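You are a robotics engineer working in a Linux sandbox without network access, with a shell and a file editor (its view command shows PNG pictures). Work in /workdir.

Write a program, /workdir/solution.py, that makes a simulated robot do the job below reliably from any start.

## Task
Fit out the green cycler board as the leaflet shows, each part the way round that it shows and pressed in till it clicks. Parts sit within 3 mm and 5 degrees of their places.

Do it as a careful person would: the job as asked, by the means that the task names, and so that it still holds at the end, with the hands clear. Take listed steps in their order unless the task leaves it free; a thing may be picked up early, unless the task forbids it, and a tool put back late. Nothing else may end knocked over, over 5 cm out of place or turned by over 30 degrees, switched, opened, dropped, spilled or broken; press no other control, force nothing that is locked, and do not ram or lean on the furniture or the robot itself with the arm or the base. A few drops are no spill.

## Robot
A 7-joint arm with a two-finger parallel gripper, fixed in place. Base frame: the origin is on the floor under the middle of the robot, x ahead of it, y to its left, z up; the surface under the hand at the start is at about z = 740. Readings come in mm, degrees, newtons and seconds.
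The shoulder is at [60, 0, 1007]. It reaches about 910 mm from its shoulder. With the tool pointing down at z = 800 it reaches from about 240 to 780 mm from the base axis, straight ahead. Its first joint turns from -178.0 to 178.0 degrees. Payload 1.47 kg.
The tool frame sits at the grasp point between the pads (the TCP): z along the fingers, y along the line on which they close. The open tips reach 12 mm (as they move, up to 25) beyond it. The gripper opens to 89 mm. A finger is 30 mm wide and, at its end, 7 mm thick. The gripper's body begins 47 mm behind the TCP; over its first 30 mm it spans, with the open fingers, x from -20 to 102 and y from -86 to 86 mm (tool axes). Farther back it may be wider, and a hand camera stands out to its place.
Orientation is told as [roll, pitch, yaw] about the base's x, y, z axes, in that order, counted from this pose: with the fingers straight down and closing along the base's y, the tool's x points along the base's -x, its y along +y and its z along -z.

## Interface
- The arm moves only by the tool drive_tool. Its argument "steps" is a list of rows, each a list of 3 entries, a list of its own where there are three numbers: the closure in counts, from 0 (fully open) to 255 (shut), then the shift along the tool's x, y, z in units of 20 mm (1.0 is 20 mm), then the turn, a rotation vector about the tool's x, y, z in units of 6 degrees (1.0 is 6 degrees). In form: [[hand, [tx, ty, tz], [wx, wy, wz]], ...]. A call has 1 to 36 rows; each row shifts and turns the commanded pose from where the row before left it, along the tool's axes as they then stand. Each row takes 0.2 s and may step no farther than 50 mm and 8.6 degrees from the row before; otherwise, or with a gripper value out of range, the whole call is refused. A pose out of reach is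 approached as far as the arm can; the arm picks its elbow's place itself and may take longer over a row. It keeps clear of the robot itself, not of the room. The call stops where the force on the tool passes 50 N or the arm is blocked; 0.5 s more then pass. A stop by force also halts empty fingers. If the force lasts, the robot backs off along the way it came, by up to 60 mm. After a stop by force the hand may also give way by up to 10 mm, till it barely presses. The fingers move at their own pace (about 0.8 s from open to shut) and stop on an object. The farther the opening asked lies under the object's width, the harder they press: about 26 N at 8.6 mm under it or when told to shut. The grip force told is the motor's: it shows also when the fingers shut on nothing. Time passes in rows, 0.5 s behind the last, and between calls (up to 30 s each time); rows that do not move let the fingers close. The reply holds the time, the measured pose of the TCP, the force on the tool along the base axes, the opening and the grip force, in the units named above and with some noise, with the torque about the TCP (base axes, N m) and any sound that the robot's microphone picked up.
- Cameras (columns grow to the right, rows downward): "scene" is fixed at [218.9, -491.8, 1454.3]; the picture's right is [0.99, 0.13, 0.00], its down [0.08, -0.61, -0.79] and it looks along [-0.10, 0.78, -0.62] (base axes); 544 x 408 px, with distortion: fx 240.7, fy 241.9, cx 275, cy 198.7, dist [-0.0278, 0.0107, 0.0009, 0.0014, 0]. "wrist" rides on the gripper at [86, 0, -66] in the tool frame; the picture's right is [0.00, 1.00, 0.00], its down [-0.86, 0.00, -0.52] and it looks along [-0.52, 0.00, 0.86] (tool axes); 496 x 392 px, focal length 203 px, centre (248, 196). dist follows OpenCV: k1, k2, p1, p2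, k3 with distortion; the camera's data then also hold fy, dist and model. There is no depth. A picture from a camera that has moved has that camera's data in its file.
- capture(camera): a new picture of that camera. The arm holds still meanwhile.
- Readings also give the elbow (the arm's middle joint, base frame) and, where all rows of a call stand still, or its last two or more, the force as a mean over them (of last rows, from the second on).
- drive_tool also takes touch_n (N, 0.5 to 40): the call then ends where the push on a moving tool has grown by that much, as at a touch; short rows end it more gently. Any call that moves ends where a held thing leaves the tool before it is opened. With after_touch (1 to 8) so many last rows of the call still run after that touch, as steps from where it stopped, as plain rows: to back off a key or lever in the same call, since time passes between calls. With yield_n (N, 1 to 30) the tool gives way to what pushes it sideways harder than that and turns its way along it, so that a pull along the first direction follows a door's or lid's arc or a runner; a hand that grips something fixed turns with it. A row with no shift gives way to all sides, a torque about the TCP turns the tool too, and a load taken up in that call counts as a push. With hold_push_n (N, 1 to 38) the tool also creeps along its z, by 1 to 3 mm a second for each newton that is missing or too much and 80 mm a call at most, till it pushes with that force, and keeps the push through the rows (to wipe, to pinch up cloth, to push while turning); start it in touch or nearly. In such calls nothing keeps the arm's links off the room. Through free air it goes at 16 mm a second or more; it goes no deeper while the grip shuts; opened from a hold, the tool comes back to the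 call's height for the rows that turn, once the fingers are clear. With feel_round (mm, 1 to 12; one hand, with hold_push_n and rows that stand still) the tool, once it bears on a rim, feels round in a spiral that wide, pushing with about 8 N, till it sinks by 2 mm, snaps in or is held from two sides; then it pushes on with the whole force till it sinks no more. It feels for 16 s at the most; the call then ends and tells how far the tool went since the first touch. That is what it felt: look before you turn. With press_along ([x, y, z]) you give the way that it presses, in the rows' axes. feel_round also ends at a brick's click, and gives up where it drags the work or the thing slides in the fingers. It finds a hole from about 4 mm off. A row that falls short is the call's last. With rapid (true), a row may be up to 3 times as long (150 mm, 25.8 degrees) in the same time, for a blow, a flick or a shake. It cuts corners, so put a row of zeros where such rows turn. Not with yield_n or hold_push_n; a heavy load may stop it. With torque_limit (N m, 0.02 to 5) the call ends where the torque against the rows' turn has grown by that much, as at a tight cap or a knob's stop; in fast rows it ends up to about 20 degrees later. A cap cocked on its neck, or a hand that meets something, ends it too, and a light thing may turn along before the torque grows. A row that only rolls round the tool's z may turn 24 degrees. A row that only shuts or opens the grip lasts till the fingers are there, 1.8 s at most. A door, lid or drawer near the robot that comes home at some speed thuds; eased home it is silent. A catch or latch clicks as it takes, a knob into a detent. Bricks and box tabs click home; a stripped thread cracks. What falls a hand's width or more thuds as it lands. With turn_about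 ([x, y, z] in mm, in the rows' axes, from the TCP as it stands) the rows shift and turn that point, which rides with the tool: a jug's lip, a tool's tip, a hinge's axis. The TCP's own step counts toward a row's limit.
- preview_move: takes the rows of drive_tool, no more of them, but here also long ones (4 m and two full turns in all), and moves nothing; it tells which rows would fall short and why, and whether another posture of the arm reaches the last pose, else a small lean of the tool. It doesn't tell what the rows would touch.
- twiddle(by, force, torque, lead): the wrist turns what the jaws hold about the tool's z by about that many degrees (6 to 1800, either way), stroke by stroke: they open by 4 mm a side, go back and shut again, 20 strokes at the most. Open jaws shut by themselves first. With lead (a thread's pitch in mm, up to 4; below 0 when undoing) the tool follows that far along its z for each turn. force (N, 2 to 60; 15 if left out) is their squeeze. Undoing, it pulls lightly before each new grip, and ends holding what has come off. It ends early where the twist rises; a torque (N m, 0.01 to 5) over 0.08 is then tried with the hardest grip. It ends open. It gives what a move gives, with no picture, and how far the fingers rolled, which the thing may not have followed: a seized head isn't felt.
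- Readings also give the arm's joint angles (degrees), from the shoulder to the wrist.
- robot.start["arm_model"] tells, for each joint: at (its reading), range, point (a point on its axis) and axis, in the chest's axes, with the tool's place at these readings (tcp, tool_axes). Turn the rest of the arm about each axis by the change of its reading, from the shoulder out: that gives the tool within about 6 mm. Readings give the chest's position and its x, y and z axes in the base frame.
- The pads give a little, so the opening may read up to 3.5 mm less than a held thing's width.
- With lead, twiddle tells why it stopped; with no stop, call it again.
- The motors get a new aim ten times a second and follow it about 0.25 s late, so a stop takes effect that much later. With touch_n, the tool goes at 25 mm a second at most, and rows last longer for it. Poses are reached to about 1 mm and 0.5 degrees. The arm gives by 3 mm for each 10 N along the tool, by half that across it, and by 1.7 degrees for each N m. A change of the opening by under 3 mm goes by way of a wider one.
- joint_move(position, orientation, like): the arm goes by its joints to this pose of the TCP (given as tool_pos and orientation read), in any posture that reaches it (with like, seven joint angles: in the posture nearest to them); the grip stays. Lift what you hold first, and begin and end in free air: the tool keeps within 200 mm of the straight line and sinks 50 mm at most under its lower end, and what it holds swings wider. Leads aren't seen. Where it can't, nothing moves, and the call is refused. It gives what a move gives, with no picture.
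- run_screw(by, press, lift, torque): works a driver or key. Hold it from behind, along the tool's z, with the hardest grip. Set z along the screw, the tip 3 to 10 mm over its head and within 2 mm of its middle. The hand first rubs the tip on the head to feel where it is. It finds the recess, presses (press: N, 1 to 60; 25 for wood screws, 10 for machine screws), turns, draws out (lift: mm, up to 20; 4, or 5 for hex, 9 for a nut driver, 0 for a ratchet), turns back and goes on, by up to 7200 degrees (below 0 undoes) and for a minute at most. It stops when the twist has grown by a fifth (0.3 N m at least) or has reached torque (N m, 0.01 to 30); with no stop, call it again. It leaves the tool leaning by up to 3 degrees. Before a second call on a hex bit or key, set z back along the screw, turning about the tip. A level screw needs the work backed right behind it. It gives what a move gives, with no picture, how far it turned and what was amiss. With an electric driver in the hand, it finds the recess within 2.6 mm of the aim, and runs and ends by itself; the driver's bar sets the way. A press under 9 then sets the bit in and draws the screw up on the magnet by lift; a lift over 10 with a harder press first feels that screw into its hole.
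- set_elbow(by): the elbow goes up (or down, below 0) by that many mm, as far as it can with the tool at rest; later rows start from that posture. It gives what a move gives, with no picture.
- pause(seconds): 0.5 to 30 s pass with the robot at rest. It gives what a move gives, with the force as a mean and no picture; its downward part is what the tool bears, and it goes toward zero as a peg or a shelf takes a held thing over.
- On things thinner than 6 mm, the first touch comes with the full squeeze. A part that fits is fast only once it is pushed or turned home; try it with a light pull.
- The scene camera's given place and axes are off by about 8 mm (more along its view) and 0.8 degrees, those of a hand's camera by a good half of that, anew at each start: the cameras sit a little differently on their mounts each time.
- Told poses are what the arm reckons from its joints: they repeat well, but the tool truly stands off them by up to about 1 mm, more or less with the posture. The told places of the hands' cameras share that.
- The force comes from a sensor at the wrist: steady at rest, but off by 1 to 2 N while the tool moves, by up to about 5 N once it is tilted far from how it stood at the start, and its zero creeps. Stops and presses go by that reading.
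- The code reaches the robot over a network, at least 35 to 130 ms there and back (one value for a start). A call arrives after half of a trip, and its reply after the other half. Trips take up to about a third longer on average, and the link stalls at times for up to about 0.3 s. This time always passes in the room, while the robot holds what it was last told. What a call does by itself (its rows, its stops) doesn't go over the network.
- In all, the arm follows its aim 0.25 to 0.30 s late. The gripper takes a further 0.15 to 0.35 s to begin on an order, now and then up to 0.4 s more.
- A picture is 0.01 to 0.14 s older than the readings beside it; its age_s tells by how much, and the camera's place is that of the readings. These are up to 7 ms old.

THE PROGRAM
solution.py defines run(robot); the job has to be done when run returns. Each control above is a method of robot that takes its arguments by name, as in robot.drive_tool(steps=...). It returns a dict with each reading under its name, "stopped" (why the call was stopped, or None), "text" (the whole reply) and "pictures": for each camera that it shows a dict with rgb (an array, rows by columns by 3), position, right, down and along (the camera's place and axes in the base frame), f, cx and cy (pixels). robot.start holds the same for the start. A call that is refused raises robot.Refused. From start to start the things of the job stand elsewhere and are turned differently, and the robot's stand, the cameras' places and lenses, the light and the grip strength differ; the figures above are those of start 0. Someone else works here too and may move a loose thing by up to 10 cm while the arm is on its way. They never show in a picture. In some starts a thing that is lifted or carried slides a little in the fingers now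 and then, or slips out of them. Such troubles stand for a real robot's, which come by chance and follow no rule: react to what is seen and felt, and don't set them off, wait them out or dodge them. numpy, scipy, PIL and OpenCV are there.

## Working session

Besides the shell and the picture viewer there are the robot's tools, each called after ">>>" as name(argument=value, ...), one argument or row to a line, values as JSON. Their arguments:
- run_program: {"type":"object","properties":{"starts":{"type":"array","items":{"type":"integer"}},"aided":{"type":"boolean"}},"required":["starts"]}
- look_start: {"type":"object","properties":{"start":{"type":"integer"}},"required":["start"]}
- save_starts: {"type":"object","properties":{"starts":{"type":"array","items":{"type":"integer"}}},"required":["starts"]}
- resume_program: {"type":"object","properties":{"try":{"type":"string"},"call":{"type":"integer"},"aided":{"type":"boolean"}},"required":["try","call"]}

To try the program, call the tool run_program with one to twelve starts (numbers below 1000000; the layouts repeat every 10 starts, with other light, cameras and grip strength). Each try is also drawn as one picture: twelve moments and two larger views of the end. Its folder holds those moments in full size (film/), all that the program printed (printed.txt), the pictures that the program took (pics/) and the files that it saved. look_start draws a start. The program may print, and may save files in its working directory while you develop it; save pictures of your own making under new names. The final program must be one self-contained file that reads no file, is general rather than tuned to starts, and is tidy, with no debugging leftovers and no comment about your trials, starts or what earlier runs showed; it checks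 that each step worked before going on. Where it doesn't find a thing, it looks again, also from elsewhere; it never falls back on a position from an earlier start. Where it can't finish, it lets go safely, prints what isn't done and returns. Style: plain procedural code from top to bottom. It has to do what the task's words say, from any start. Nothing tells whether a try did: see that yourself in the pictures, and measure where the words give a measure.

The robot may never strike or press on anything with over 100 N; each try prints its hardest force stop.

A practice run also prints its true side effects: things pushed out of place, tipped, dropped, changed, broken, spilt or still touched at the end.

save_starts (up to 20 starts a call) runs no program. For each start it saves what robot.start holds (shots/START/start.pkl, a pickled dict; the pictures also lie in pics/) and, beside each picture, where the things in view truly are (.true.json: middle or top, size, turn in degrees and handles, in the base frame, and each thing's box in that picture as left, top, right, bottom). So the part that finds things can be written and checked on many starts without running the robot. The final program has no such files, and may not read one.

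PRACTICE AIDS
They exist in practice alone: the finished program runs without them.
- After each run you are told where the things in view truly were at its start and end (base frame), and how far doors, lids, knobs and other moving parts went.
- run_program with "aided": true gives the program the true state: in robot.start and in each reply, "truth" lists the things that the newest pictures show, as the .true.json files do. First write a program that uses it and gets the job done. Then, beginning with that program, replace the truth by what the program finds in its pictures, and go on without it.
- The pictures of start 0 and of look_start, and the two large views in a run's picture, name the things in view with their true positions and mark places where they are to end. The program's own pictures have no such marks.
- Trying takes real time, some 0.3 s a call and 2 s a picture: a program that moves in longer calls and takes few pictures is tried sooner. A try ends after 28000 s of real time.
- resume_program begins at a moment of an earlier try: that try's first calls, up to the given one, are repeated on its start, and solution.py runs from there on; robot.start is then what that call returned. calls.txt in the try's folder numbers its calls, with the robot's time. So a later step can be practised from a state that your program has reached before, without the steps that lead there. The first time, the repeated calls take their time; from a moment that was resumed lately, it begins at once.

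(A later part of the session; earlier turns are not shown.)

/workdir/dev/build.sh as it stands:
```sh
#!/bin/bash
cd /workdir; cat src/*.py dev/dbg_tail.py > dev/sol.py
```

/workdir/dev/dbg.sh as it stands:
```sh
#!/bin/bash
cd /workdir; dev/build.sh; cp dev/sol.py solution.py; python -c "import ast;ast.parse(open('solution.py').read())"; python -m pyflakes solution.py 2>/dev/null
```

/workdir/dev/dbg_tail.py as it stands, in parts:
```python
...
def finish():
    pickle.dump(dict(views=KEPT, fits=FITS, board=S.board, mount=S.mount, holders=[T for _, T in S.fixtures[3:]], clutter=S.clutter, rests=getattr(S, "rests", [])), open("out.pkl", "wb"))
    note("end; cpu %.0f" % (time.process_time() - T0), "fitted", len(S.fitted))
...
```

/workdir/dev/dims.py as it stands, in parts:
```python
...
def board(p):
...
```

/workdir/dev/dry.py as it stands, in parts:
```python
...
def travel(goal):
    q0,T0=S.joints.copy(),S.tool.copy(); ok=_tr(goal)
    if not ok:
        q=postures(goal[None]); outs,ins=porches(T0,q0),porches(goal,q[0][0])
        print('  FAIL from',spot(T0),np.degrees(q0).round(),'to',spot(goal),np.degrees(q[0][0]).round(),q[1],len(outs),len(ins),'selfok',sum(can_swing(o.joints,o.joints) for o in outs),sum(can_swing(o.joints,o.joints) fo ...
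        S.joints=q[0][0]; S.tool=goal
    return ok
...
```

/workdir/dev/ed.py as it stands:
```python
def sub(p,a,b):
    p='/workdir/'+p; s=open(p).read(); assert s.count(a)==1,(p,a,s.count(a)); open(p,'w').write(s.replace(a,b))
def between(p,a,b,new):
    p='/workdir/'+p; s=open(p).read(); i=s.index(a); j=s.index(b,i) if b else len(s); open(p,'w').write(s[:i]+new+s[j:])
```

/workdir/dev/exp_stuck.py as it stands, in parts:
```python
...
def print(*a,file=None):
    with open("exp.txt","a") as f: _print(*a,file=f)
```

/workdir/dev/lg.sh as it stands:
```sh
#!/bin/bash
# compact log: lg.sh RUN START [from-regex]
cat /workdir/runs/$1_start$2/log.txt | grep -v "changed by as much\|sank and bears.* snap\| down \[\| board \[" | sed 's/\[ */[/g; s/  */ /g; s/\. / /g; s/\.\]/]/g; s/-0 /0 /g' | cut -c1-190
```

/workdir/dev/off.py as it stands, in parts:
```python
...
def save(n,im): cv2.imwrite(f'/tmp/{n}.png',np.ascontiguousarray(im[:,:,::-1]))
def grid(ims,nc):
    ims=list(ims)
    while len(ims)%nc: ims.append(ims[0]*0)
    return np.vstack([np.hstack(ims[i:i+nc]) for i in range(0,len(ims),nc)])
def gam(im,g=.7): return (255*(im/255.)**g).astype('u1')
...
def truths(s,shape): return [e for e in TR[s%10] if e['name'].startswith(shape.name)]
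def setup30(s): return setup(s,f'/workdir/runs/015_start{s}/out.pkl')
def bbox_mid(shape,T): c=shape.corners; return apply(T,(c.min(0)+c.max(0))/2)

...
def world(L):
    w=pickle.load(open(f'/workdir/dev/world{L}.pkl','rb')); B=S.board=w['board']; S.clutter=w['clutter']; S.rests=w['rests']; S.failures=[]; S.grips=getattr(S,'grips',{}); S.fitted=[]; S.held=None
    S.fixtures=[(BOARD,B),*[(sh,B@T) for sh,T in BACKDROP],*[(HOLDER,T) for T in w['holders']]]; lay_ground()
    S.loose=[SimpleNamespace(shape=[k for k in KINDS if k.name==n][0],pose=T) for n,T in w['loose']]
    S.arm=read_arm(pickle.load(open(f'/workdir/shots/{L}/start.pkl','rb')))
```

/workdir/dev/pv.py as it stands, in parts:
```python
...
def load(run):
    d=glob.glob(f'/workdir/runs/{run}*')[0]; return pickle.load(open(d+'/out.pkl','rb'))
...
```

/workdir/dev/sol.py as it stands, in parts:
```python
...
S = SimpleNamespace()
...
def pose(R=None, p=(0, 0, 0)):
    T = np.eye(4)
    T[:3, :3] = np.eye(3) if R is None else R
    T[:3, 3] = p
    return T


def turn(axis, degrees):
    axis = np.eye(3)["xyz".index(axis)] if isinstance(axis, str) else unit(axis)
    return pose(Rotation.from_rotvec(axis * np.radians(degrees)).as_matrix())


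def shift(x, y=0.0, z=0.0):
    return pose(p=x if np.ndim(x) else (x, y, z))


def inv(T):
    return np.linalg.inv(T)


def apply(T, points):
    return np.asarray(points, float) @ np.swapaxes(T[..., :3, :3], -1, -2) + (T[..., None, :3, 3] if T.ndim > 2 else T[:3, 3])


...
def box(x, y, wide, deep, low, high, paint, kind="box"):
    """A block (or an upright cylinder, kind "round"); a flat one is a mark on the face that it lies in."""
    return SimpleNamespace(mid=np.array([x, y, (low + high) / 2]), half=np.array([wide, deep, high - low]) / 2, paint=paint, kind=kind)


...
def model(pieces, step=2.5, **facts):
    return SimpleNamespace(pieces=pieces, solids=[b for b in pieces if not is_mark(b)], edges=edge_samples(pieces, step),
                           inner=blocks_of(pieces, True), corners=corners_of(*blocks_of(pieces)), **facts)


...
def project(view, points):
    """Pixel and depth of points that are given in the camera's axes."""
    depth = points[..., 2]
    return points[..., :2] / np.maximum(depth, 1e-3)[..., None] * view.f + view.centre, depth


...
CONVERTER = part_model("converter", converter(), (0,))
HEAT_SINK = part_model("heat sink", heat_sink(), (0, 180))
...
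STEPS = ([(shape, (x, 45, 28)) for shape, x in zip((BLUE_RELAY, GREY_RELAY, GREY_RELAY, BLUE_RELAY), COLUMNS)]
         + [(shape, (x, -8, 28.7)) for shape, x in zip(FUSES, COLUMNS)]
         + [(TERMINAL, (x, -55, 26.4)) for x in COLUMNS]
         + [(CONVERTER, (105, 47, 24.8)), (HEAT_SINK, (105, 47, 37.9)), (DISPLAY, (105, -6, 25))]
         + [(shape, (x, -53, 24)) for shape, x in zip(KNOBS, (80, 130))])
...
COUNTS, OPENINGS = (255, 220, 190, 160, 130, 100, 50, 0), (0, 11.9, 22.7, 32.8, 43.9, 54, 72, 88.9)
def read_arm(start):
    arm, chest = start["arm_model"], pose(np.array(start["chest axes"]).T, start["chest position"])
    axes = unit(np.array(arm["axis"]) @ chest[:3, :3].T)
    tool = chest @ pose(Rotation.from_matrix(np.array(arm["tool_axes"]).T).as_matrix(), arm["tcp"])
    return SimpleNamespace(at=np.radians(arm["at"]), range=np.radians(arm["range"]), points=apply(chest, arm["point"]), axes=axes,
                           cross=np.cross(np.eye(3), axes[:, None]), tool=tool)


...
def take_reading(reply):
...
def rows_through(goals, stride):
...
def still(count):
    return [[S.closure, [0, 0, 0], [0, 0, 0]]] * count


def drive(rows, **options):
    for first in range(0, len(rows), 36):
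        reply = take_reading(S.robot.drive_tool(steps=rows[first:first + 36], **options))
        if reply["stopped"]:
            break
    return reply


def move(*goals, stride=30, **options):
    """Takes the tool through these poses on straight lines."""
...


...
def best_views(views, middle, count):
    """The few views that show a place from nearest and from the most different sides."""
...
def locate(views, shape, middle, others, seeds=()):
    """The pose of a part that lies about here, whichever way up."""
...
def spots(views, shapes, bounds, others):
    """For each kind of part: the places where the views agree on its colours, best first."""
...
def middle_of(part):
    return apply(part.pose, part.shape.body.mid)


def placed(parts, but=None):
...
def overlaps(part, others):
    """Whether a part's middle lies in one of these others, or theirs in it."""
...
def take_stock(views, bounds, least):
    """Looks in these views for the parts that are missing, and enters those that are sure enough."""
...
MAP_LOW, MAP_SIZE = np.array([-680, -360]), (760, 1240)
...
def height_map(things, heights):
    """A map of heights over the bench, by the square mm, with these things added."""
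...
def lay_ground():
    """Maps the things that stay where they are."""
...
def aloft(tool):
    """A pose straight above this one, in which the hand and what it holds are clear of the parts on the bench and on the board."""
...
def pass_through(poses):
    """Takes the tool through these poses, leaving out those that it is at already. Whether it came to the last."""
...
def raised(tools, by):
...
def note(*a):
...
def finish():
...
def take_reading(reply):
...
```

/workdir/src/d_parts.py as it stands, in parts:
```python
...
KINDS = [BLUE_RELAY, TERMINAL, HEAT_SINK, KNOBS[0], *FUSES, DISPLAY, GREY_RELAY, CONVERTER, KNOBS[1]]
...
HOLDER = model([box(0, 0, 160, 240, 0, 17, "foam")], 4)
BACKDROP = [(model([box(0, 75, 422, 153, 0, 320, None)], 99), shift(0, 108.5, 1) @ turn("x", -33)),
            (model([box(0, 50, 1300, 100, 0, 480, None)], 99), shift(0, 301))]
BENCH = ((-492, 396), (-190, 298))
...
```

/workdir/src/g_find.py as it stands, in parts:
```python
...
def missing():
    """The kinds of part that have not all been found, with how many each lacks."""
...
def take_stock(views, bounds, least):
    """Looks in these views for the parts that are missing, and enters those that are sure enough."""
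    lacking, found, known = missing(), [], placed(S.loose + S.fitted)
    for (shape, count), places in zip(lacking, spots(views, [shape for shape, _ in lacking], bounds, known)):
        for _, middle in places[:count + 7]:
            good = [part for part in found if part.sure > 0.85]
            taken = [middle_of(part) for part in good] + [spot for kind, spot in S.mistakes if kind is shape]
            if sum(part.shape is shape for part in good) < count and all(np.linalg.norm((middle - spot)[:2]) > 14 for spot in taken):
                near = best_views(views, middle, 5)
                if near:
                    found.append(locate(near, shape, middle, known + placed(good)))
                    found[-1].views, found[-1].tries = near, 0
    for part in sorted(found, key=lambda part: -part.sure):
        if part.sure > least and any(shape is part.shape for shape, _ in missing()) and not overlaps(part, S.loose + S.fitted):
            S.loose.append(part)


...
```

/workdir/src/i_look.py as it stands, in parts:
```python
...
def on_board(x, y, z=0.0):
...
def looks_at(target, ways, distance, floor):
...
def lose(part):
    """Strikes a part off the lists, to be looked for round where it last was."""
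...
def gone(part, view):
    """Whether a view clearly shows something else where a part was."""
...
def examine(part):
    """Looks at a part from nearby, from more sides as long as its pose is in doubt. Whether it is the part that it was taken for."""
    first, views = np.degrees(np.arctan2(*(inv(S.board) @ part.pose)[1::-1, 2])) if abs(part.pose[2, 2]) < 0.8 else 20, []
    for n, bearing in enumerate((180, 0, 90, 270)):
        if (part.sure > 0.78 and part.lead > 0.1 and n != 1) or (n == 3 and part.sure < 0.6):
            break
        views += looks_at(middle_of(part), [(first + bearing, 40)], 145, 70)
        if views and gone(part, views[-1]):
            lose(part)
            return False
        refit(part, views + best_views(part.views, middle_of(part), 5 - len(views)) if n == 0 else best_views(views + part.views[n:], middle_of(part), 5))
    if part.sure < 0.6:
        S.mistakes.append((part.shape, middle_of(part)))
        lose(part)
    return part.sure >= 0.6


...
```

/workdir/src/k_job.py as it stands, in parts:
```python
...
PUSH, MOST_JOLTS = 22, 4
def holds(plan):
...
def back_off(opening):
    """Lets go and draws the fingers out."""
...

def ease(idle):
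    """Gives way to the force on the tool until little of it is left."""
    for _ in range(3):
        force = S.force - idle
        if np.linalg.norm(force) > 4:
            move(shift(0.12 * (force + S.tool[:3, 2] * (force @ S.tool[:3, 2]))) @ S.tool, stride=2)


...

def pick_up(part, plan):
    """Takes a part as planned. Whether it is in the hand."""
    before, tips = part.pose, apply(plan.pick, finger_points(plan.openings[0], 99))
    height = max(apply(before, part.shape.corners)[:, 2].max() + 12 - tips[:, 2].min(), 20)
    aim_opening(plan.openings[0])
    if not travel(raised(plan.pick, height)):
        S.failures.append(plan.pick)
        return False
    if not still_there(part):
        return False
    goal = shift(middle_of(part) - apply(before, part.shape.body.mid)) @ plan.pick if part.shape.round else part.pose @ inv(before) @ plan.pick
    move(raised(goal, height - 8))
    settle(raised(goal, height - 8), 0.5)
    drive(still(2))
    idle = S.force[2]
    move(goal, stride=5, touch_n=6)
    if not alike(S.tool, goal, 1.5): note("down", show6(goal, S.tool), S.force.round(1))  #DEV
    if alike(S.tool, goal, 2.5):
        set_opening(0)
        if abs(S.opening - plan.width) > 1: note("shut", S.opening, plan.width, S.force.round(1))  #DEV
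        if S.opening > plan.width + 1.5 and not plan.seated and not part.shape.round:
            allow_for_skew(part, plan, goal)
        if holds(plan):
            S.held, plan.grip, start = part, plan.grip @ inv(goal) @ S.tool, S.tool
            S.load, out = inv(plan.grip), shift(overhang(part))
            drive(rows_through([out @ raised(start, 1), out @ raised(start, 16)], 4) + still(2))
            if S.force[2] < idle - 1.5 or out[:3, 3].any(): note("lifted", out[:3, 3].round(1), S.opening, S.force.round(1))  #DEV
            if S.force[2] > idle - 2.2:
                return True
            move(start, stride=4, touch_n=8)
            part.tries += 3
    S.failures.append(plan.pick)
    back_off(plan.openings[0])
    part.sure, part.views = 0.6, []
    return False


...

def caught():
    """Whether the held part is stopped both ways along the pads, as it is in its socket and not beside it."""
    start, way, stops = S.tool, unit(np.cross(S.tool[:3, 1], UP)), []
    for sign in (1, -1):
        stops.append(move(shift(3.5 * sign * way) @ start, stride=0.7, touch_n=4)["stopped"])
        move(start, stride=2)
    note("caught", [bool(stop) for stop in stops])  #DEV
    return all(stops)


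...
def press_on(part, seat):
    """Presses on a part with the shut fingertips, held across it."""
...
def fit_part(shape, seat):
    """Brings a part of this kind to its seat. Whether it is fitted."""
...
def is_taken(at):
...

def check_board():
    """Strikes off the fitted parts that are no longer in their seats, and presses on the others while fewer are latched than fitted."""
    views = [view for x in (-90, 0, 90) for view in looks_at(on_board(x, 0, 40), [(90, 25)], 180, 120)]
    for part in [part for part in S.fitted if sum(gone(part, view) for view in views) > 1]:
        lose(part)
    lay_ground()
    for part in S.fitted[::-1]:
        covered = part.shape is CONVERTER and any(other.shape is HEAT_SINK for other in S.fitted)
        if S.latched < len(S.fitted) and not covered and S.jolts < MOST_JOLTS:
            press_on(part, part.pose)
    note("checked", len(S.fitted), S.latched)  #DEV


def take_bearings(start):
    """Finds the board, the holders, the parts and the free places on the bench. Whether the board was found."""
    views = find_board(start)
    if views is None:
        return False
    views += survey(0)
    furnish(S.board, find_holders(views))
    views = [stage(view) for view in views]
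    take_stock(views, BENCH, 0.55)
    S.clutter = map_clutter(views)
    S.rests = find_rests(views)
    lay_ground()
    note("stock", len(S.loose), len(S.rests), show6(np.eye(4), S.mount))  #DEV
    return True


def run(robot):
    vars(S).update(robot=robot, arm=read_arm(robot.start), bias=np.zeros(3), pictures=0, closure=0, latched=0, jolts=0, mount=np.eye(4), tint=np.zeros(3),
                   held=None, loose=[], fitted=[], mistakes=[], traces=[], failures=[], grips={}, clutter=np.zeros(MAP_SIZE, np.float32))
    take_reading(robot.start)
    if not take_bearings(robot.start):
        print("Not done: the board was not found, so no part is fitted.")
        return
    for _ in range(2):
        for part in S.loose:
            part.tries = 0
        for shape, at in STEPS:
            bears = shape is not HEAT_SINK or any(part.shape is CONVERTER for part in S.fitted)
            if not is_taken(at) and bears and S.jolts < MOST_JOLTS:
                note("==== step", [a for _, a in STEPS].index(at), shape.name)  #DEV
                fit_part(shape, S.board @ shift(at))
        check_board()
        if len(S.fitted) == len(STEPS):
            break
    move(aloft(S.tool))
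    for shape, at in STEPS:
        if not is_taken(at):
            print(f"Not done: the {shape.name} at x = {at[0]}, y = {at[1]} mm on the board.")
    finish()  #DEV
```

```bash
cd /workdir; cat dev/off.py | head -70; OMP_NUM_THREADS=1 python - <<'E'
import sys; sys.path.insert(0,'dev')
from off import *
np.set_printoptions(precision=1,suppress=True,linewidth=200)
for L in range(10):
    world(L)
    P=np.array([apply(inv(S.board),middle_of(p)) for p in S.loose])
    e=sorted((round(getattr(p,'edges',9),2),round(getattr(p,'colour',9),2),p.shape.name) for p in S.loose)
    c=S.clutter
    print(L,'board',S.board[:3,3].round(),np.degrees(np.arctan2(S.board[1,0],S.board[0,0])).round(1),'X',P[:,0].min().round(),P[:,0].max().round(),'Y',P[:,1].min().round(),P[:,1].max().round(),'corner',[tuple(q[:2].round()) for q in P if q[0]<-350 and q[1]>20],e[:3])
E
```

```text
import sys,pickle,time; sys.path.insert(0,'/workdir/dev')
from sol import *
import sol
np.set_printoptions(precision=2,suppress=True,linewidth=170)
def save(n,im): cv2.imwrite(f'/tmp/{n}.png',np.ascontiguousarray(im[:,:,::-1]))
def grid(ims,nc):
    ims=list(ims)
    while len(ims)%nc: ims.append(ims[0]*0)
    return np.vstack([np.hstack(ims[i:i+nc]) for i in range(0,len(ims),nc)])
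def gam(im,g=.7): return (255*(im/255.)**g).astype('u1')
def tool_of(st): return pose(Rotation.from_euler('xyz',st['orientation'],degrees=True).as_matrix()@np.diag([-1.,1,-1]),st['tool_pos'])
def mkview(c,he=np.eye(4),bias=None):
    w=c['pictures']['wrist']; st=c.get('state',c)
    v=SimpleNamespace(rgb=w['rgb'],f=w['f'],centre=np.array([w['cx'],w['cy']])-.5,told=camera_pose(w),tool=tool_of(st),opening=st['opening'],tag=c.get('tag'),truth=c.get('truth'))
    v.tool=v.tool.copy(); v.tool[:3,3]=v.told[:3,3]-v.tool[:3,:3]@CAMERA_IN_TOOL
    v.lens=None; v.cam=v.told@he; v.slopes=slopes_of(v.rgb); v.depth=hand_depths(v); return v
def zoomv(v,P,half=26,n=260,items=(),screens=()):
    t=v.cam[:3,3]; a=unit(P-t); r=unit(np.cross(a,[1e-3,0,1.])); d=np.cross(a,r); dist=np.linalg.norm(P-t)
    g=(np.arange(n)+.5-n/2)/n*2*half; X,Y=np.meshgrid(g,g)
    uv,dd=project(v,apply(inv(v.cam),P+X[...,None]*r+Y[...,None]*d))
    im=gam(cv2.remap(v.rgb,uv[...,0].astype('f4'),uv[...,1].astype('f4'),cv2.INTER_CUBIC))
    for sh,T in items:
        s=edges_seen(v,sh,T[None])[0]; Q=apply(T,sh.edges[s,:3])-t
        xy=np.c_[Q@r,Q@d]/(Q@a)[:,None]*dist/(2*half)*n+n/2-.5
        for p in xy: cv2.circle(im,tuple(int(k) for k in np.round(p*4)),4,(255,0,255),-1,cv2.LINE_AA,2)
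    return im
def mkscene(c):
    w=c['pictures']['scene']; return SimpleNamespace(rgb=w['rgb'],f=w['f'],centre=np.array([w['cx'],w['cy']])-.5,cam=camera_pose(w),lens=w.get('dist'),depth=np.full(w['rgb'].shape[:2],1e6,'f4'))
def bpose(u,v,yaw=0): return turn('z',-45)@shift(u,v,740)@turn('z',yaw)
def show6(A,B): return offset(A,B)*[1,1,1,57.3,57.3,57.3]
def calib(V,rough):
    r=[board_in_view(v,rough) for v in V]; ok=[i for i,x in enumerate(r) if x[1]>.25]
    b,m=calibrate([V[i] for i in ok],[r[i][0] for i in ok],740); return b,m,np.array([x[1] for x in r])
def setup(s,f=None,first=1):
    cal=pickle.load(open('/workdir/dev/cal.pkl','rb')); B,m=cal[s]; S.board=B; S.mount=m; S.tint=np.zeros(3); S.clutter=np.zeros(MAP_SIZE,np.float32)
    S.fixtures=[(BOARD,B),*[(sh,B@T) for sh,T in BACKDROP]]
    V=[stage(mkview(c,m)) for c in pickle.load(open(f or f'/workdir/runs/004_start{s}/out.pkl','rb'))[first:]]
    H=find_holders(V); S.fixtures+=[(HOLDER,T) for T in H]; S.fitted=[]; S.loose=[]; S.mistakes=[]; S.held=None; lay_ground()
    return [stage(v) for v in V]
TR=pickle.load(open('/workdir/dev/truth.pkl','rb'))
def truths(s,shape): return [e for e in TR[s%10] if e['name'].startswith(shape.name)]
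def setup30(s): return setup(s,f'/workdir/runs/015_start{s}/out.pkl')
def bbox_mid(shape,T): c=shape.corners; return apply(T,(c.min(0)+c.max(0))/2)

def err(shape,T,e):
    tilt=np.degrees(np.arccos(np.clip(T[2,2],-1,1))); yaw=np.degrees(np.arctan2(T[1,0],T[0,0]))
    per=1e-3 if shape.round else 360/len(shape.fits)
    return np.linalg.norm(bbox_mid(shape,T)-e['centre']),tilt-e.get('tilt',0),(yaw-e.get('yaw',0)+per/2)%per-per/2
def world(L):
    w=pickle.load(open(f'/workdir/dev/world{L}.pkl','rb')); B=S.board=w['board']; S.clutter=w['clutter']; S.rests=w['rests']; S.failures=[]; S.grips=getattr(S,'grips',{}); S.fitted=[]; S.held=None
    S.fixtures=[(BOARD,B),*[(sh,B@T) for sh,T in BACKDROP],*[(HOLDER,T) for T in w['holders']]]; lay_ground()
    S.loose=[SimpleNamespace(shape=[k for k in KINDS if k.name==n][0],pose=T) for n,T in w['loose']]
    S.arm=read_arm(pickle.load(open(f'/workdir/shots/{L}/start.pkl','rb')))
0 board [423. 270. 740.] -45.0 X -390.0 299.0 Y -174.0 214.0 corner [] [(9, 9, 'blue fuse'), (9, 9, 'blue relay'), (9, 9, 'blue relay')]
1 board [494. 270. 740.] -45.1 X -389.0 377.0 Y -171.0 175.0 corner [(np.float64(-369.0), np.float64(144.0))] [(9, 9, 'blue fuse'), (9, 9, 'blue relay'), (9, 9, 'blue relay')]
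2 board [492. 272. 740.] -44.7 X -388.0 375.0 Y -185.0 161.0 corner [] [(9, 9, 'blue fuse'), (9, 9, 'blue relay'), (9, 9, 'blue relay')]
3 board [562. 129. 740.] -45.0 X -313.0 375.0 Y -172.0 202.0 corner [] [(9, 9, 'blue fuse'), (9, 9, 'blue relay'), (9, 9, 'blue relay')]
4 board [456. 235. 740.] -45.0 X -441.0 378.0 Y -156.0 220.0 corner [(np.float64(-396.0), np.float64(69.0))] [(9, 9, 'blue fuse'), (9, 9, 'blue relay'), (9, 9, 'blue relay')]
5 board [528. 236. 740.] -45.1 X -387.0 384.0 Y -174.0 265.0 corner [(np.float64(-387.0), np.float64(103.0))] [(9, 9, 'blue fuse'), (9, 9, 'blue relay'), (9, 9, 'blue relay')]
6 board [528. 165. 740.] -45.1 X -390.0 383.0 Y -164.0 186.0 corner [(np.float64(-381.0), np.float64(92.0)), (np.float64(-363.0), np.float64(143.0))] [(9, 9, 'blue fuse'), (9, 9, 'blue relay'), (9, 9, 'blue relay')]
7 board [457. 235. 740.] -45.0 X -391.0 375.0 Y -175.0 266.0 corner [] [(9, 9, 'blue fuse'), (9, 9, 'blue relay'), (9, 9, 'blue relay')]
8 board [494. 270. 740.] -44.9 X -451.0 377.0 Y -176.0 195.0 corner [] [(9, 9, 'blue fuse'), (9, 9, 'blue relay'), (9, 9, 'blue relay')]
9 board [457. 234. 740.] -45.0 X -406.0 388.0 Y -169.0 214.0 corner [(np.float64(-383.0), np.float64(152.0)), (np.float64(-400.0), np.float64(56.0))] [(9, 9, 'blue fuse'), (9, 9, 'blue relay'), (9, 9, 'blue relay')]
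```

View /workdir/start0/pics/000_scene.png

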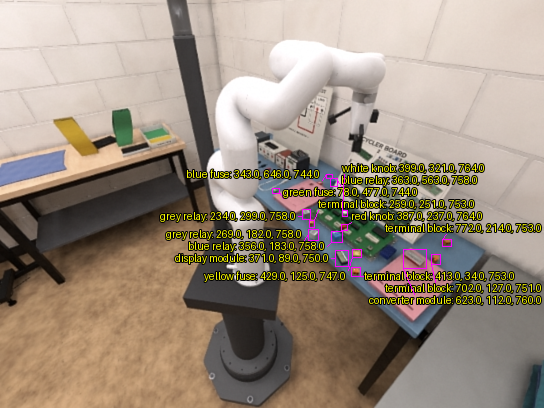

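```bash
cd /workdir; dev/lg.sh 026 20 | tail -32; dev/lg.sh 026 24 | tail -22; OMP_NUM_THREADS=1 python - <<'E'
import sys; sys.path.insert(0,'dev')
from off import *
ims=[]
for L in range(10):
    world(L)
    h=np.maximum(S.clutter,0); k=S.heights
    im=np.dstack([np.clip(h*2.2,0,255),np.clip(k*4,0,255)*0.5,np.clip(height_map(placed(S.loose),0*k)*8,0,255)]).astype('u1')
    im=im[100:720,60:480][::-1].copy()
    for x in (-500,-400,-300): cv2.line(im,(x+680-60,0),(x+680-60,620),(90,90,90))
    for y in (0,100,200): cv2.line(im,(0,720-360-y),(420,720-360-y),(90,90,90))
    ims.append(cv2.resize(im,None,fx=.55,fy=.55,interpolation=cv2.INTER_AREA))
save('a',grid(ims,5))
E
```

```text
1093 #94 felt [-0.1 -0.6 0.5 0.1 -0.1 0.1] [-0.6 -0.6 0 ] 1
1098 #95 standing [-0.1 -0.3 0.1 0.1] c1.57 e0.71
1098 #95 ==== step 15 red knob
1098 #95 plan red knob 1.5 seat [241 -56 17] t0 y-150 tilt 0.0 0.0 [30 30] carry 0.7 press 1.5
1105 #96 track [-0.1 0.1 -0.2 0.1] c0.92 e0.76
1124 #97 in hand [0 -0.2 0 ] c0.18 e0.56 [-3 -0.2 4 ] c0.24 e0.41 [0.1 -0.2 -0.1] c0.19 e0.60 0.7 0 
1133 #97 > None snap [-0.9 2.3 2.3] 19.9
1133 #97 touch [-0.4 0.5 -0.4 0 -0.2 -0.2] [-0.9 2.3 2.3] 1
1138 #98 standing [0 0 -0.4 0 ] c0.27 e0.86
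1138 #98 ==== step 16 white knob
1138 #98 plan white knob 1.5 seat [-264 40 17] t0 y-120 tilt 0.0 0.0 [29.8 30 ] carry 0.7 press 1.5
1144 #99 track [0 -0.1 -0.1 0.4] c0.35 e0.62
1162 #100 in hand [0.1 -0.4 0.1] c0.79 e0.33 [-3.4 -0.1 4 ] c0.79 e0.34 [-0.7 -0.4 1.2] c0.80 e0.48 0.3 0 
1171 #100 touch [-0.4 0.2 -0.2 -0.1 -0.2 0.2] [-2.4 1.5 -0.5] 1
1176 #101 standing [0 -0.1 -0.1 0 ] c0.56 e0.87
1199 #104 lost converter [105 47 25] t0 y0
1199 #104 checked 16 17
1199 #104 ==== step 12 converter
1334 #125 refit converter 5 [-454 66 30] t94 y-32 c0.65 e0.28 lead 0.01
1343 #126 refit converter 5 [-469 73 20] t155 y151 c0.66 e0.17 lead 0.01
1348 #127 refit converter 5 [-471 77 23] t155 y-51 c0.89 e0.20 lead 0.03
1348 #127 lost converter [-471 77 23] t155 y-51
1480 #148 refit converter 5 [-454 67 31] t93 y-23 c0.66 e0.29 lead 0.00
1490 #149 refit converter 5 [-461 67 26] t147 y172 c0.71 e0.30 lead 0.03
1495 #150 refit converter 5 [-467 79 21] t167 y176 c0.75 e0.23 lead 0.02
1495 #150 lost converter [-467 79 21] t167 y176
1628 #171 refit converter 5 [-454 67 31] t93 y-22 c0.66 e0.28 lead 0.04
1638 #172 refit converter 5 [-461 67 26] t147 y175 c0.65 e0.25 lead 0.04
1642 #173 refit converter 5 [-466 75 19] t162 y0 c0.77 e0.28 lead 0.00
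1642 #173 lost converter [-466 75 19] t162 y-0
1744 #191 ABORT hits 0 t 1744 pics 192
1744 #191 end; cpu 164 fitted 16
1058 #92 plan red knob 1.5 seat [219 -22 16] t1 y-10 tilt 1.0 0.0 [30 30] carry 0.7 press 1.5
1069 #93 track [0.1 0.2 -0.1 0.1] c0.89 e0.69
1089 #94 in hand [0.1 -0.1 0.1] c0.00 e0.37 [-3 -0.1 4 ] c0.03 e0.52 [-0.5 -0.1 0.8] c0.07 e0.32 0.7 0 
1097 #94 touch [0.7 0.2 0.1 -0.1 0 -0.1] [-0.5 0 2.5] 0
1100 #94 pushed [0.7 0.2 -0.6 0 -0.3 -0.1] [-0.8 0 1.9] 1
1105 #95 standing [-0.1 0 -0.2 0 ] c0.06 e0.75
1105 #95 ==== step 16 white knob
1105 #95 plan white knob 1.5 seat [-277 28 17] t0 y30 tilt 0.0 0.0 [30 30] carry 0.7 press 1.5
1112 #96 track [-0.2 -0.3 -0.2 0.4] c0.57 e0.80
1135 #97 in hand [0 -0.2 0 ] c0.82 e0.48 [-3.2 -0.1 4 ] c0.84 e0.32 [-0.6 -0.2 0.5] c0.83 e0.52 0.6 0 
1143 #97 > None snap [-1 -0.3 2.9] 19.5
1143 #97 touch [0 0.4 -0.1 -0.1 -0.1 0.1] [-1 -0.3 2.9] 1
1148 #98 standing [0.1 0 -0.1 0 ] c0.63 e0.79
1157 #101 lost converter [105 47 25] t0 y-0
1157 #101 checked 16 17
1157 #101 ==== step 12 converter
1286 #122 refit converter 4 [-447 231 31] t99 y-91 c0.83 e0.29 lead 0.00
1291 #122 way 0 209 [-1 0 1 0 0 0 0]
1293 #122 > stopped in row 7: F passed its limit at 50 N (the readings are from af None [-1.8 -2.8 2.1] 88.4
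1297 #122 > stopped in row 7: F passed its limit at 50 N (the readings are from af None [-2.2 -4.1 2.1] 88.8
1297 #123 ABORT hits 2 t 1297 pics 124
1297 #123 end; cpu 117 fitted 16
```

View /tmp/a.png

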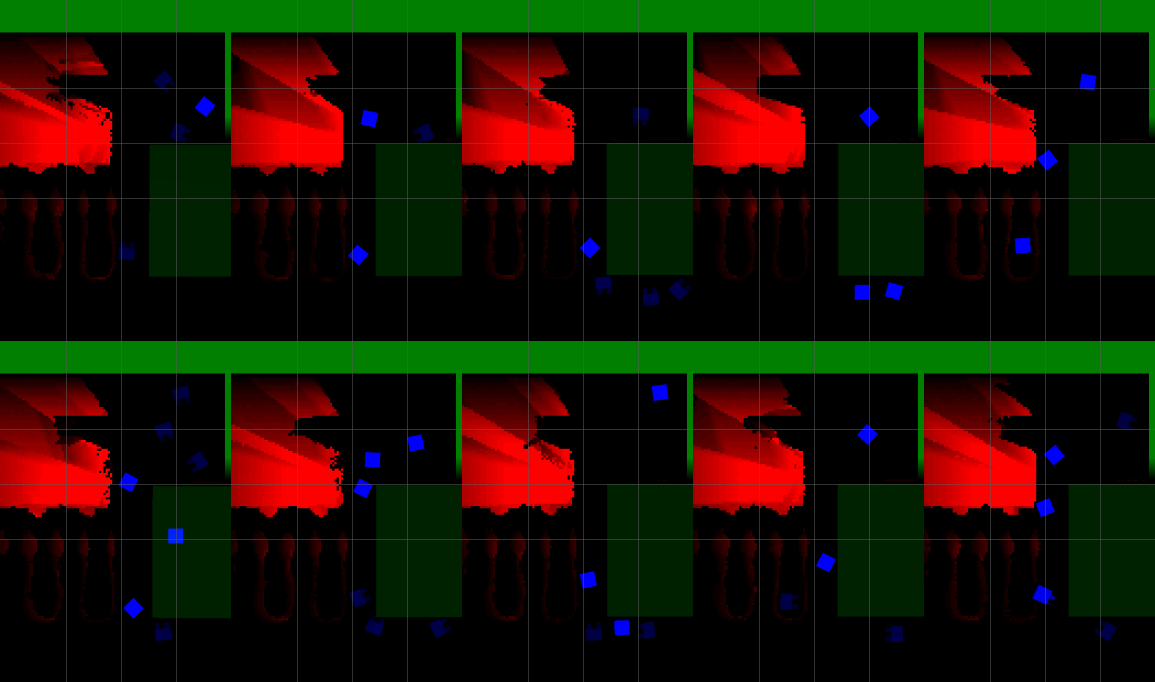

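```bash
cd /workdir; cat > /tmp/w.py <<'E'
import sys; sys.path.insert(0,'dev')
from off import *
d=pickle.load(open('runs/026_start24/out.pkl','rb')); B=d['board']; m=d['mount']
def view(k):
    c=d['views'][k]; return SimpleNamespace(rgb=c['rgb'],f=c['f'],centre=c['centre'],cam=c['told']@m,lens=None)
def wire(v,im,T,lo,hi,col):
    cs=np.array([[x,y,z] for x in (lo[0],hi[0]) for y in (lo[1],hi[1]) for z in (lo[2],hi[2])],float)
    for i in range(8):
        for j in range(i):
            if (cs[i]!=cs[j]).sum()==1:
                P=apply(B@T,np.linspace(cs[i],cs[j],60)); uv,dd=project(v,apply(inv(v.cam),P))
                for p,z in zip(uv,dd):
                    if z>20 and abs(p).max()<2000: cv2.circle(im,(int(p[0]),int(p[1])),1,col,-1)
sc=[]
for k,c in enumerate(d['views']):
    v=view(k); uv,dd=project(v,apply(inv(v.cam),apply(B,np.array([[-430,230,200.],[-430,130,100]]))))
    ok=(dd>20)&(uv[:,0]>10)&(uv[:,0]<486)&(uv[:,1]>10)&(uv[:,1]<380)
    if ok.all(): sc.append(k)
print(sc)
ims=[]
for k in [int(a) for a in sys.argv[1:]] or sc[:4]:
    v=view(k); im=gam(v.rgb).copy()
    wire(v,im,np.eye(4),(-680,64,0),(-418,200,112),(255,0,255))
    wire(v,im,np.eye(4),(-680,222,0),(-418,301,330),(0,255,0))
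    ims.append(im)
save('a',grid(ims,2))
E
OMP_NUM_THREADS=1 python /tmp/w.py
```

```text
[70, 71, 86]
```

View /tmp/a.png

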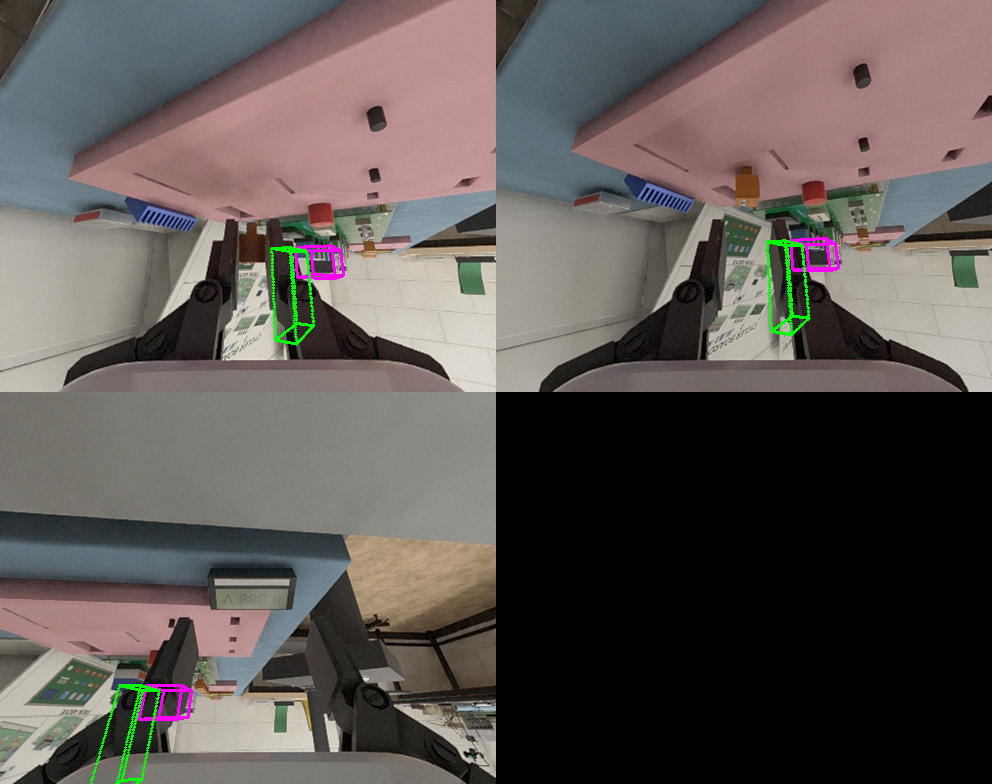

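```bash
cd /workdir; python - <<'E'
s=open('/tmp/w.py').read()
s=s.replace("[[-430,230,200.],[-430,130,100]]","[[-450,240,70.],[-450,130,70]]").replace("if ok.all(): sc.append(k)","if ok.all() and dd.max()<420: sc.append(k)")
open('/tmp/w.py','w').write(s)
E
OMP_NUM_THREADS=1 python /tmp/w.py
```

```text
[18, 19, 114, 115, 118, 122]
```

View /tmp/a.png

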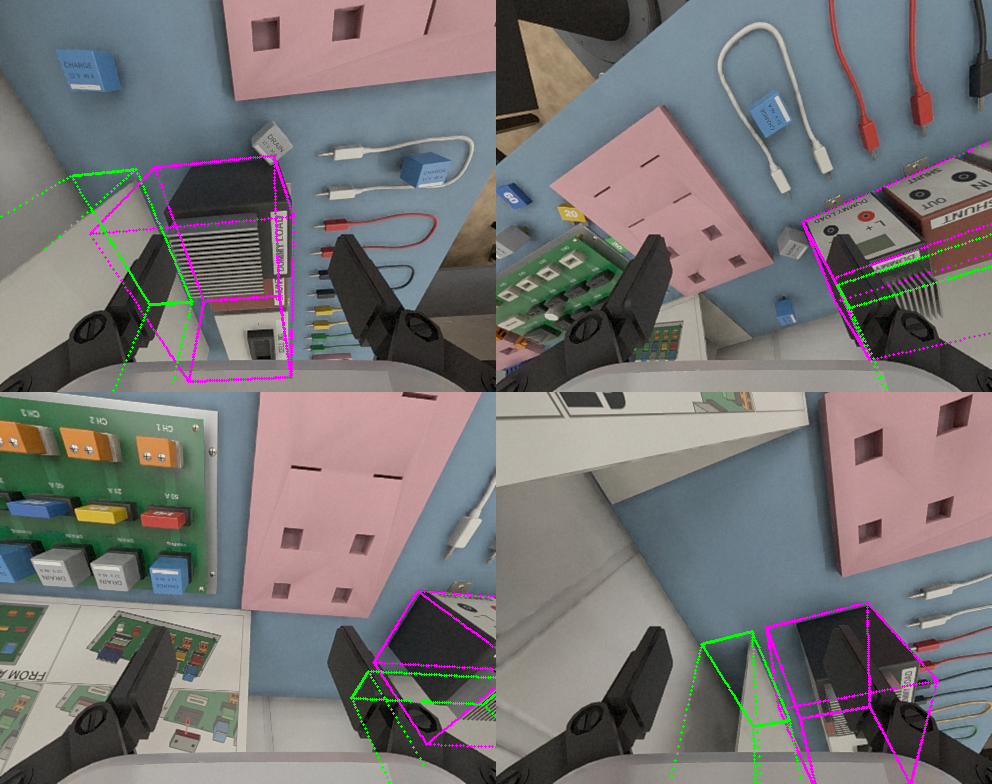

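```bash
cd /workdir; grep -n "fixtures" src/*.py dev/dbg_tail.py dev/off.py | cut -c1-170; cat > /tmp/e.py <<'E'
import sys; sys.path.insert(0,'dev')
from ed import *
between('src/d_parts.py','BACKDROP =','BENCH =','''
# What stands fixed round the board, in the board's frame: the leaflet, the wall, the row of instruments and the poster behind them.
BACKDROP = [(model([box(0, 75, 422, 153, 0, 320, None)], 99), shift(0, 108.5, 1) @ turn("x", -33)),
            (model([box(0, 50, 1300, 100, 0, 480, None)], 99), shift(0, 301)),
            (model([box(-130, 50, 260, 100, 0, 110, None)], 99), shift(-421, 66)),
            (model([box(-130, 38, 260, 76, 0, 400, None)], 99), shift(-421, 226))]
''')
sub('dev/dbg_tail.py','S.fixtures[3:]','S.fixtures[5:]')
E
python /tmp/e.py; dev/build.sh; cat > /tmp/st.py <<'E'
import sys; sys.path.insert(0,'dev')
from off import *
sol.note=lambda *a:None
for s in map(int,sys.argv[1:]):
    t=time.time(); V=setup30(s); take_stock(V,BENCH,0.55)
    bad=[(p.shape.name,round(min(np.linalg.norm(bbox_mid(p.shape,p.pose)-e['centre']) for e in truths(s,p.shape)),1)) for p in S.loose if truths(s,p.shape)]
    print(s,len(S.loose),[(round(p.edges,2),round(p.colour,2),p.shape.name) for p in sorted(S.loose,key=lambda p:p.edges)[:3]],[b for b in bad if b[1]>3],round(time.time()-t),flush=True)
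    # what is found when everything is known but one of each kind is wanted in addition
    known=placed(S.loose); ph=[]
    for shape,places in zip(KINDS,spots(V,KINDS,BENCH,known)):
        for _,m in places[:3]:
            near=best_views(V,m,5)
            if near:
                f=locate(near,shape,m,known)
                if f.sure>0.5 and not overlaps(f,S.loose): ph.append((shape.name,apply(inv(S.board),middle_of(f)).round().tolist(),round(f.edges,2),round(f.colour,2)))
    print('   phantoms',ph,flush=True)
E
nproc; (OMP_NUM_THREADS=1 python /tmp/st.py 30 31 32 33 34 > /tmp/o1 2>&1 &  OMP_NUM_THREADS=1 python /tmp/st.py 35 36 37 38 39 > /tmp/o2 2>&1; wait); cat /tmp/o1 /tmp/o2 | sed 's/np.float[0-9]*//g'
```

```text
src/f_colours.py:94:    draw(view, S.fixtures, True)
src/h_room.py:30:    S.heights = height_map(S.fixtures + placed(S.fitted), np.zeros(MAP_SIZE, np.float32))
src/i_look.py:62:    S.fixtures = [(BOARD, board)] + [(shape, board @ place) for shape, place in BACKDROP] + [(HOLDER, T) for T in holders]
dev/dbg_tail.py:25:    pickle.dump(dict(views=KEPT, fits=FITS, board=S.board, mount=S.mount, holders=[T for _, T in S.fixtures[3:]], clutter=S.clutter, rests=getattr(S, "
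dev/off.py:36:    S.fixtures=[(BOARD,B),*[(sh,B@T) for sh,T in BACKDROP]]
dev/off.py:38:    H=find_holders(V); S.fixtures+=[(HOLDER,T) for T in H]; S.fitted=[]; S.loose=[]; S.mistakes=[]; S.held=None; lay_ground()
dev/off.py:51:    S.fixtures=[(BOARD,B),*[(sh,B@T) for sh,T in BACKDROP],*[(HOLDER,T) for T in w['holders']]]; lay_ground()
2
30 17 [((0.6), (0.83), 'terminal block'), ((0.62), (0.73), 'terminal block'), ((0.62), (0.66), 'terminal block')] [] 26
   phantoms [('display', [-456.0, 49.0, 132.0], (0.49), (0.1)), ('white knob', [-471.0, -9.0, 6.0], (0.29), (0.44)), ('white knob', [-462.0, 57.0, 8.0], (0.35), (0.6))]
31 17 [((0.58), (0.97), 'heat sink'), ((0.68), (0.98), 'converter'), ((0.68), (0.65), 'terminal block')] [] 25
   phantoms [('white knob', [-469.0, -9.0, 4.0], (0.42), (0.41)), ('white knob', [-463.0, 56.0, 7.0], (0.42), (0.52))]
32 17 [((0.55), (1.24), 'heat sink'), ((0.57), (0.68), 'terminal block'), ((0.59), (1.24), 'display')] [] 22
   phantoms [('white knob', [-463.0, 58.0, 8.0], (0.34), (0.5))]
33 17 [((0.61), (0.95), 'heat sink'), ((0.62), (0.75), 'terminal block'), ((0.65), (0.79), 'terminal block')] [] 26
   phantoms [('white knob', [-458.0, 56.0, 9.0], (0.32), (0.53))]
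34 17 [((0.49), (0.96), 'heat sink'), ((0.51), (0.72), 'terminal block'), ((0.52), (0.64), 'terminal block')] [] 43
   phantoms [('converter', [-463.0, 55.0, 33.0], (0.2), (0.71)), ('white knob', [-417.0, -10.0, 7.0], (0.33), (0.37)), ('white knob', [-463.0, 56.0, 9.0], (0.32), (0.54))]
35 17 [((0.55), (1.21), 'heat sink'), ((0.66), (0.7), 'terminal block'), ((0.66), (0.8), 'converter')] [] 23
   phantoms [('white knob', [-459.0, 55.0, 9.0], (0.36), (0.53))]
36 17 [((0.5), (0.99), 'converter'), ((0.51), (1.02), 'heat sink'), ((0.54), (0.58), 'terminal block')] [('converter', (6.1))] 40
   phantoms [('display', [-457.0, 49.0, 122.0], (0.67), (-0.02)), ('white knob', [-469.0, -10.0, 4.0], (0.37), (0.54)), ('white knob', [-462.0, 55.0, 8.0], (0.32), (0.4))]
37 17 [((0.53), (0.99), 'heat sink'), ((0.62), (0.62), 'red fuse'), ((0.69), (0.88), 'terminal block')] [] 30
   phantoms [('white knob', [-459.0, 55.0, 9.0], (0.36), (0.56))]
38 17 [((0.5), (0.69), 'terminal block'), ((0.51), (0.54), 'terminal block'), ((0.54), (0.8), 'terminal block')] [] 32
   phantoms [('white knob', [-459.0, 57.0, 9.0], (0.32), (0.63))]
39 17 [((0.46), (1.1), 'heat sink'), ((0.59), (0.92), 'display'), ((0.62), (0.85), 'terminal block')] [] 26
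   phantoms [('white knob', [-469.0, -9.0, 5.0], (0.37), (0.43)), ('white knob', [-458.0, 53.0, 12.0], (0.34), (0.66))]
```

```bash
cd /workdir; cat > /tmp/e.py <<'E'
import sys; sys.path.insert(0,'dev')
from ed import *
sub('src/g_find.py','''        if part.sure > least and any(shape is part.shape for shape, _ in missing()) and not overlaps(part, S.loose + S.fitted):
''','''        likely = part.sure > least and part.edges > 0.38 and middle_of(part)[2] < S.board[2, 3] + 80
        if likely and any(shape is part.shape for shape, _ in missing()) and not overlaps(part, S.loose + S.fitted):
''')
sub('src/i_look.py','''    for n, bearing in enumerate((180, 0, 90, 270)):
        if (part.sure''','''    before = middle_of(part)
    for n, bearing in enumerate((180, 0, 90, 270)):
        if (part.sure''')
sub('src/i_look.py','''        S.mistakes.append((part.shape, middle_of(part)))
''','''        S.mistakes += [(part.shape, before), (part.shape, middle_of(part))]
''')
sub('src/k_job.py','''def pick_up(part, plan):''','''def comes_free(plan, idle):
    """Whether a lifted part is clear of what it lay on. One that sticks in its foam holder is left to draw out under the holder's weight."""
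    loaded = S.force[2]
    if loaded > idle - 2.2:
        return True
    for _ in range(40 if loaded > idle - 11 else 0):
        take_reading(S.robot.pause(seconds=10))
        note("hang", S.force.round(1), S.opening)  #DEV
        if S.force[2] > (idle + loaded) / 2 or not holds(plan):
            return holds(plan)
    return False


def pick_up(part, plan):''')
between('src/k_job.py','''            drive(rows_through([out @ raised(start, 1)''','''    S.failures.append(plan.pick)
    back_off''','''            stopped = drive(rows_through([out @ raised(start, 1), out @ raised(start, 16)], 4) + still(2))["stopped"]
            if S.force[2] < idle - 1.5 or out[:3, 3].any(): note("lifted", out[:3, 3].round(1), S.opening, S.force.round(1))  #DEV
            if not stopped and holds(plan) and comes_free(plan, idle):
                return True
            if holds(plan):
                move(start, stride=4, touch_n=8)
''')
between('src/k_job.py','''    if holds(plan):
        travel(aloft(pose(''','''def caught''','''    if holds(plan):
        over = aloft(pose(S.tool[:3, :3], min(S.rests, key=lambda rest: np.linalg.norm(rest - S.board[:3, 3]), default=on_board(0, -130))))
        if not travel(over):
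            pass_through([aloft(S.tool), over])
        lower()
    part.pose = S.tool @ inv(plan.grip)
    back_off(min(plan.width + 12, OPENINGS[-1]))
    lose(part)


''')
sub('src/k_job.py','''def ease(idle):''','''def lower():
    """Lowers what the hand holds until it rests on something."""
    move(shift(0, 0, S.board[2, 3] - S.tool[2, 3]) @ S.tool, stride=5, touch_n=4)


def ease(idle):''')
between('src/k_job.py','def check_board','def take_bearings','''def check_board():
    """While fewer parts are latched than fitted: strikes off those that are no longer in their seats, and presses on the others."""
    views = [view for x in (-90, 0, 90) for view in looks_at(on_board(x, 0, 40), [(90, 25)], 180, 120)]
    covered = [CONVERTER] * any(part.shape is HEAT_SINK for part in S.fitted)
    exposed = [part for part in S.fitted if all(part.shape is not shape for shape in covered)]
    for part in [part for part in exposed if sum(gone(part, view) for view in views) > 1]:
        note("looks gone", part.shape.name)  #DEV
        if S.latched < len(S.fitted):
            lose(part)
    lay_ground()
    for part in exposed[::-1]:
        if S.latched < len(S.fitted) and is_taken(apply(inv(S.board), part.pose[:3, 3])) and S.jolts < MOST_JOLTS:
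            press_on(part, part.pose)
    note("checked", len(S.fitted), S.latched)  #DEV


''')
between('src/k_job.py','def run(robot)',None,'''def fit_out():
    """Goes through the leaflet's steps, and once more through those that are left."""
    for _ in range(2):
        for part in S.loose:
            part.tries = 0
        for shape, at in STEPS:
            bears = shape is not HEAT_SINK or any(part.shape is CONVERTER for part in S.fitted)
            if not is_taken(at) and bears and S.jolts < MOST_JOLTS:
                note("==== step", [a for _, a in STEPS].index(at), shape.name)  #DEV
                fit_part(shape, S.board @ shift(at))
        check_board()
        if len(S.fitted) == len(STEPS):
            return


def run(robot):
    vars(S).update(robot=robot, arm=read_arm(robot.start), bias=np.zeros(3), pictures=0, closure=0, latched=0, jolts=0, mount=np.eye(4), tint=np.zeros(3),
                   held=None, loose=[], fitted=[], mistakes=[], traces=[], failures=[], grips={}, clutter=np.zeros(MAP_SIZE, np.float32))
    take_reading(robot.start)
    try:
        if not take_bearings(robot.start):
            print("Not done: the board was not found, so no part is fitted.")
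            return
        fit_out()
    except (robot.Refused, ValueError) as trouble:
        import traceback; note(traceback.format_exc())  #DEV
        print(f"Stopped early: {trouble}")
        if S.held:
            lower()
            back_off(min(S.opening + 12, OPENINGS[-1]))
    move(aloft(S.tool))
    for shape, at in STEPS:
        if not is_taken(at):
            print(f"Not done: the {shape.name} at x = {at[0]}, y = {at[1]} mm on the board.")
    finish()  #DEV
''')
E
python /tmp/e.py; dev/dbg.sh; (OMP_NUM_THREADS=1 python dev/dry.py 0 1 2 3 4 > /tmp/o1 2>&1 &  OMP_NUM_THREADS=1 python dev/dry.py 5 6 7 8 9 > /tmp/o2 2>&1; wait); cat /tmp/o1 /tmp/o2 | cut -c1-700
```

```text
0 br:2s19/20 gr:1s11/10 gr:1s1/0 br:1s1/0 rf:13r2/0,8s60/30 yf:13r8/0,8s60/30 bf:12r9/10(200 124),8s60/30 gf:13r3/0,8s60/30 tb:1s0/0 tb:1s1/0 tb:8r1/0,6r30/60,1s0/0 tb:1s12/10 cc:1s1/0 hs:1s2/0 dd:1s2/0 rk:NOPLAN wk:NOPLAN 47s
1 br:2s9/10 gr:1s0/0 gr:1s1/0 br:1s1/0 rf:12s61/30 yf:12r4/10,8s60/30 bf:16r37/30,8s60/30 gf:16r30/30,8s60/30 tb:1s1/0 tb:1s1/0 tb:2s1/0 tb:1s1/0 cc:2s10/10 hs:11r46/50,1s0/0 dd:1s1/0 rk:2s1/0 wk:2s1/0 18s
2 br:1s1/0 gr:1s1/0 gr:2s45/10 br:1s1/0 rf:8s61/30 yf:11r2/0,8s60/30 bf:11r1/0,8s60/30 gf:12r2/0,8s60/30 tb:1s0/0 tb:2s9/10 tb:1s2/0 tb:2s2/0 cc:1s1/0 hs:2s19/20 dd:3s38/10 rk:3s10/10 wk:9s1/0 22s
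3 br:1s0/0 gr:1s1/0 gr:1s10/10 br:1s10/10 rf:9s49/40 yf:11s40/50 bf:17r7/0,8s60/30 gf:11s40/50 tb:9r1/0,6s60/30 tb:1s1/0 tb:1s0/0 tb:2s21/20 cc:1s1/0 hs:2s20/20 dd:12r51/50(230 19),1s0/0 rk:2s1/0 wk:2s1/0 16s
4 br:1s2/0 gr:1s0/0 gr:3s21/20 br:1s12/10 rf:11r1/0,8s60/30 yf:14r9/10,8s60/30 bf:11s51/40 gf:12s36/40 tb:2s1/0 tb:1s1/0 tb:1s1/0 tb:8r50/40,1s0/0 cc:9r42/40(238 0),1s0/0 hs:4s3/40 dd:2s15/0 rk:2s2/0 wk:6s6/10 21s
peak MB 375
5 br:1s21/20 gr:1s0/0 gr:1s0/0 br:1s1/0 rf:12r9/10,8s60/30 yf:12r9/10,8s60/30 bf:11r1/0,8s60/30 gf:14r19/20,8s60/30 tb:2s21/20 tb:6s60/30 tb:1s1/0 tb:2s1/0 cc:2s31/0 hs:3s19/20 dd:1s3/0 rk:2s10/10 wk:2s0/0 37s
6 br:2s11/10 gr:1s0/0 gr:7r1/0,4s50/40 br:1s2/0 rf:11s56/30 yf:7s59/30 bf:14r1/0,8s60/30 gf:9s60/30 tb:1s2/0 tb:2s3/0 tb:1s2/0 tb:1s3/0 cc:10r30/30,6s60/30 hs:7r39/40,1s0/0 dd:1s2/0 rk:3s23/20 wk:2s1/0 18s
7 br:1s1/0 gr:11r41/40(0 205),1s0/0 gr:1s1/0 br:5s21/30 rf:10s62/30 yf:12r10/10,8s60/30 bf:14r3/10,8s60/30 gf:13r1/0,8s60/30 tb:1s1/0 tb:1s1/0 tb:7r30/60,1s0/0 tb:2s39/0 cc:1s0/0 hs:2s20/10 dd:2s18/20 rk:2s2/0 wk:2s1/0 24s
8 br:1s0/0 gr:2s48/0 gr:1s1/0 br:1s2/0 rf:13r11/10,8s60/30 yf:11r2/0,8s60/30 bf:13r2/0,8s60/30 gf:8s60/30 tb:1s10/10 tb:4s32/30 tb:1s6/0 tb:1s4/0 cc:1s1/0 hs:1s3/0 dd:4s13/30 rk:2s1/0 wk:2s3/0 17s
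9 br:3s52/30 gr:2s10/10 gr:3s21/20 br:7r9/10,4s60/30 rf:12r12/0,8s60/30 yf:11s60/30 bf:13s61/30 gf:12r11/10,8s60/30 tb:1s1/0 tb:6r30/60,1s0/0 tb:1s2/0 tb:2s23/20 cc:1s11/0 hs:3s14/30 dd:5s27/10 rk:3s9/10 wk:NOPLAN 22s
peak MB 375
```

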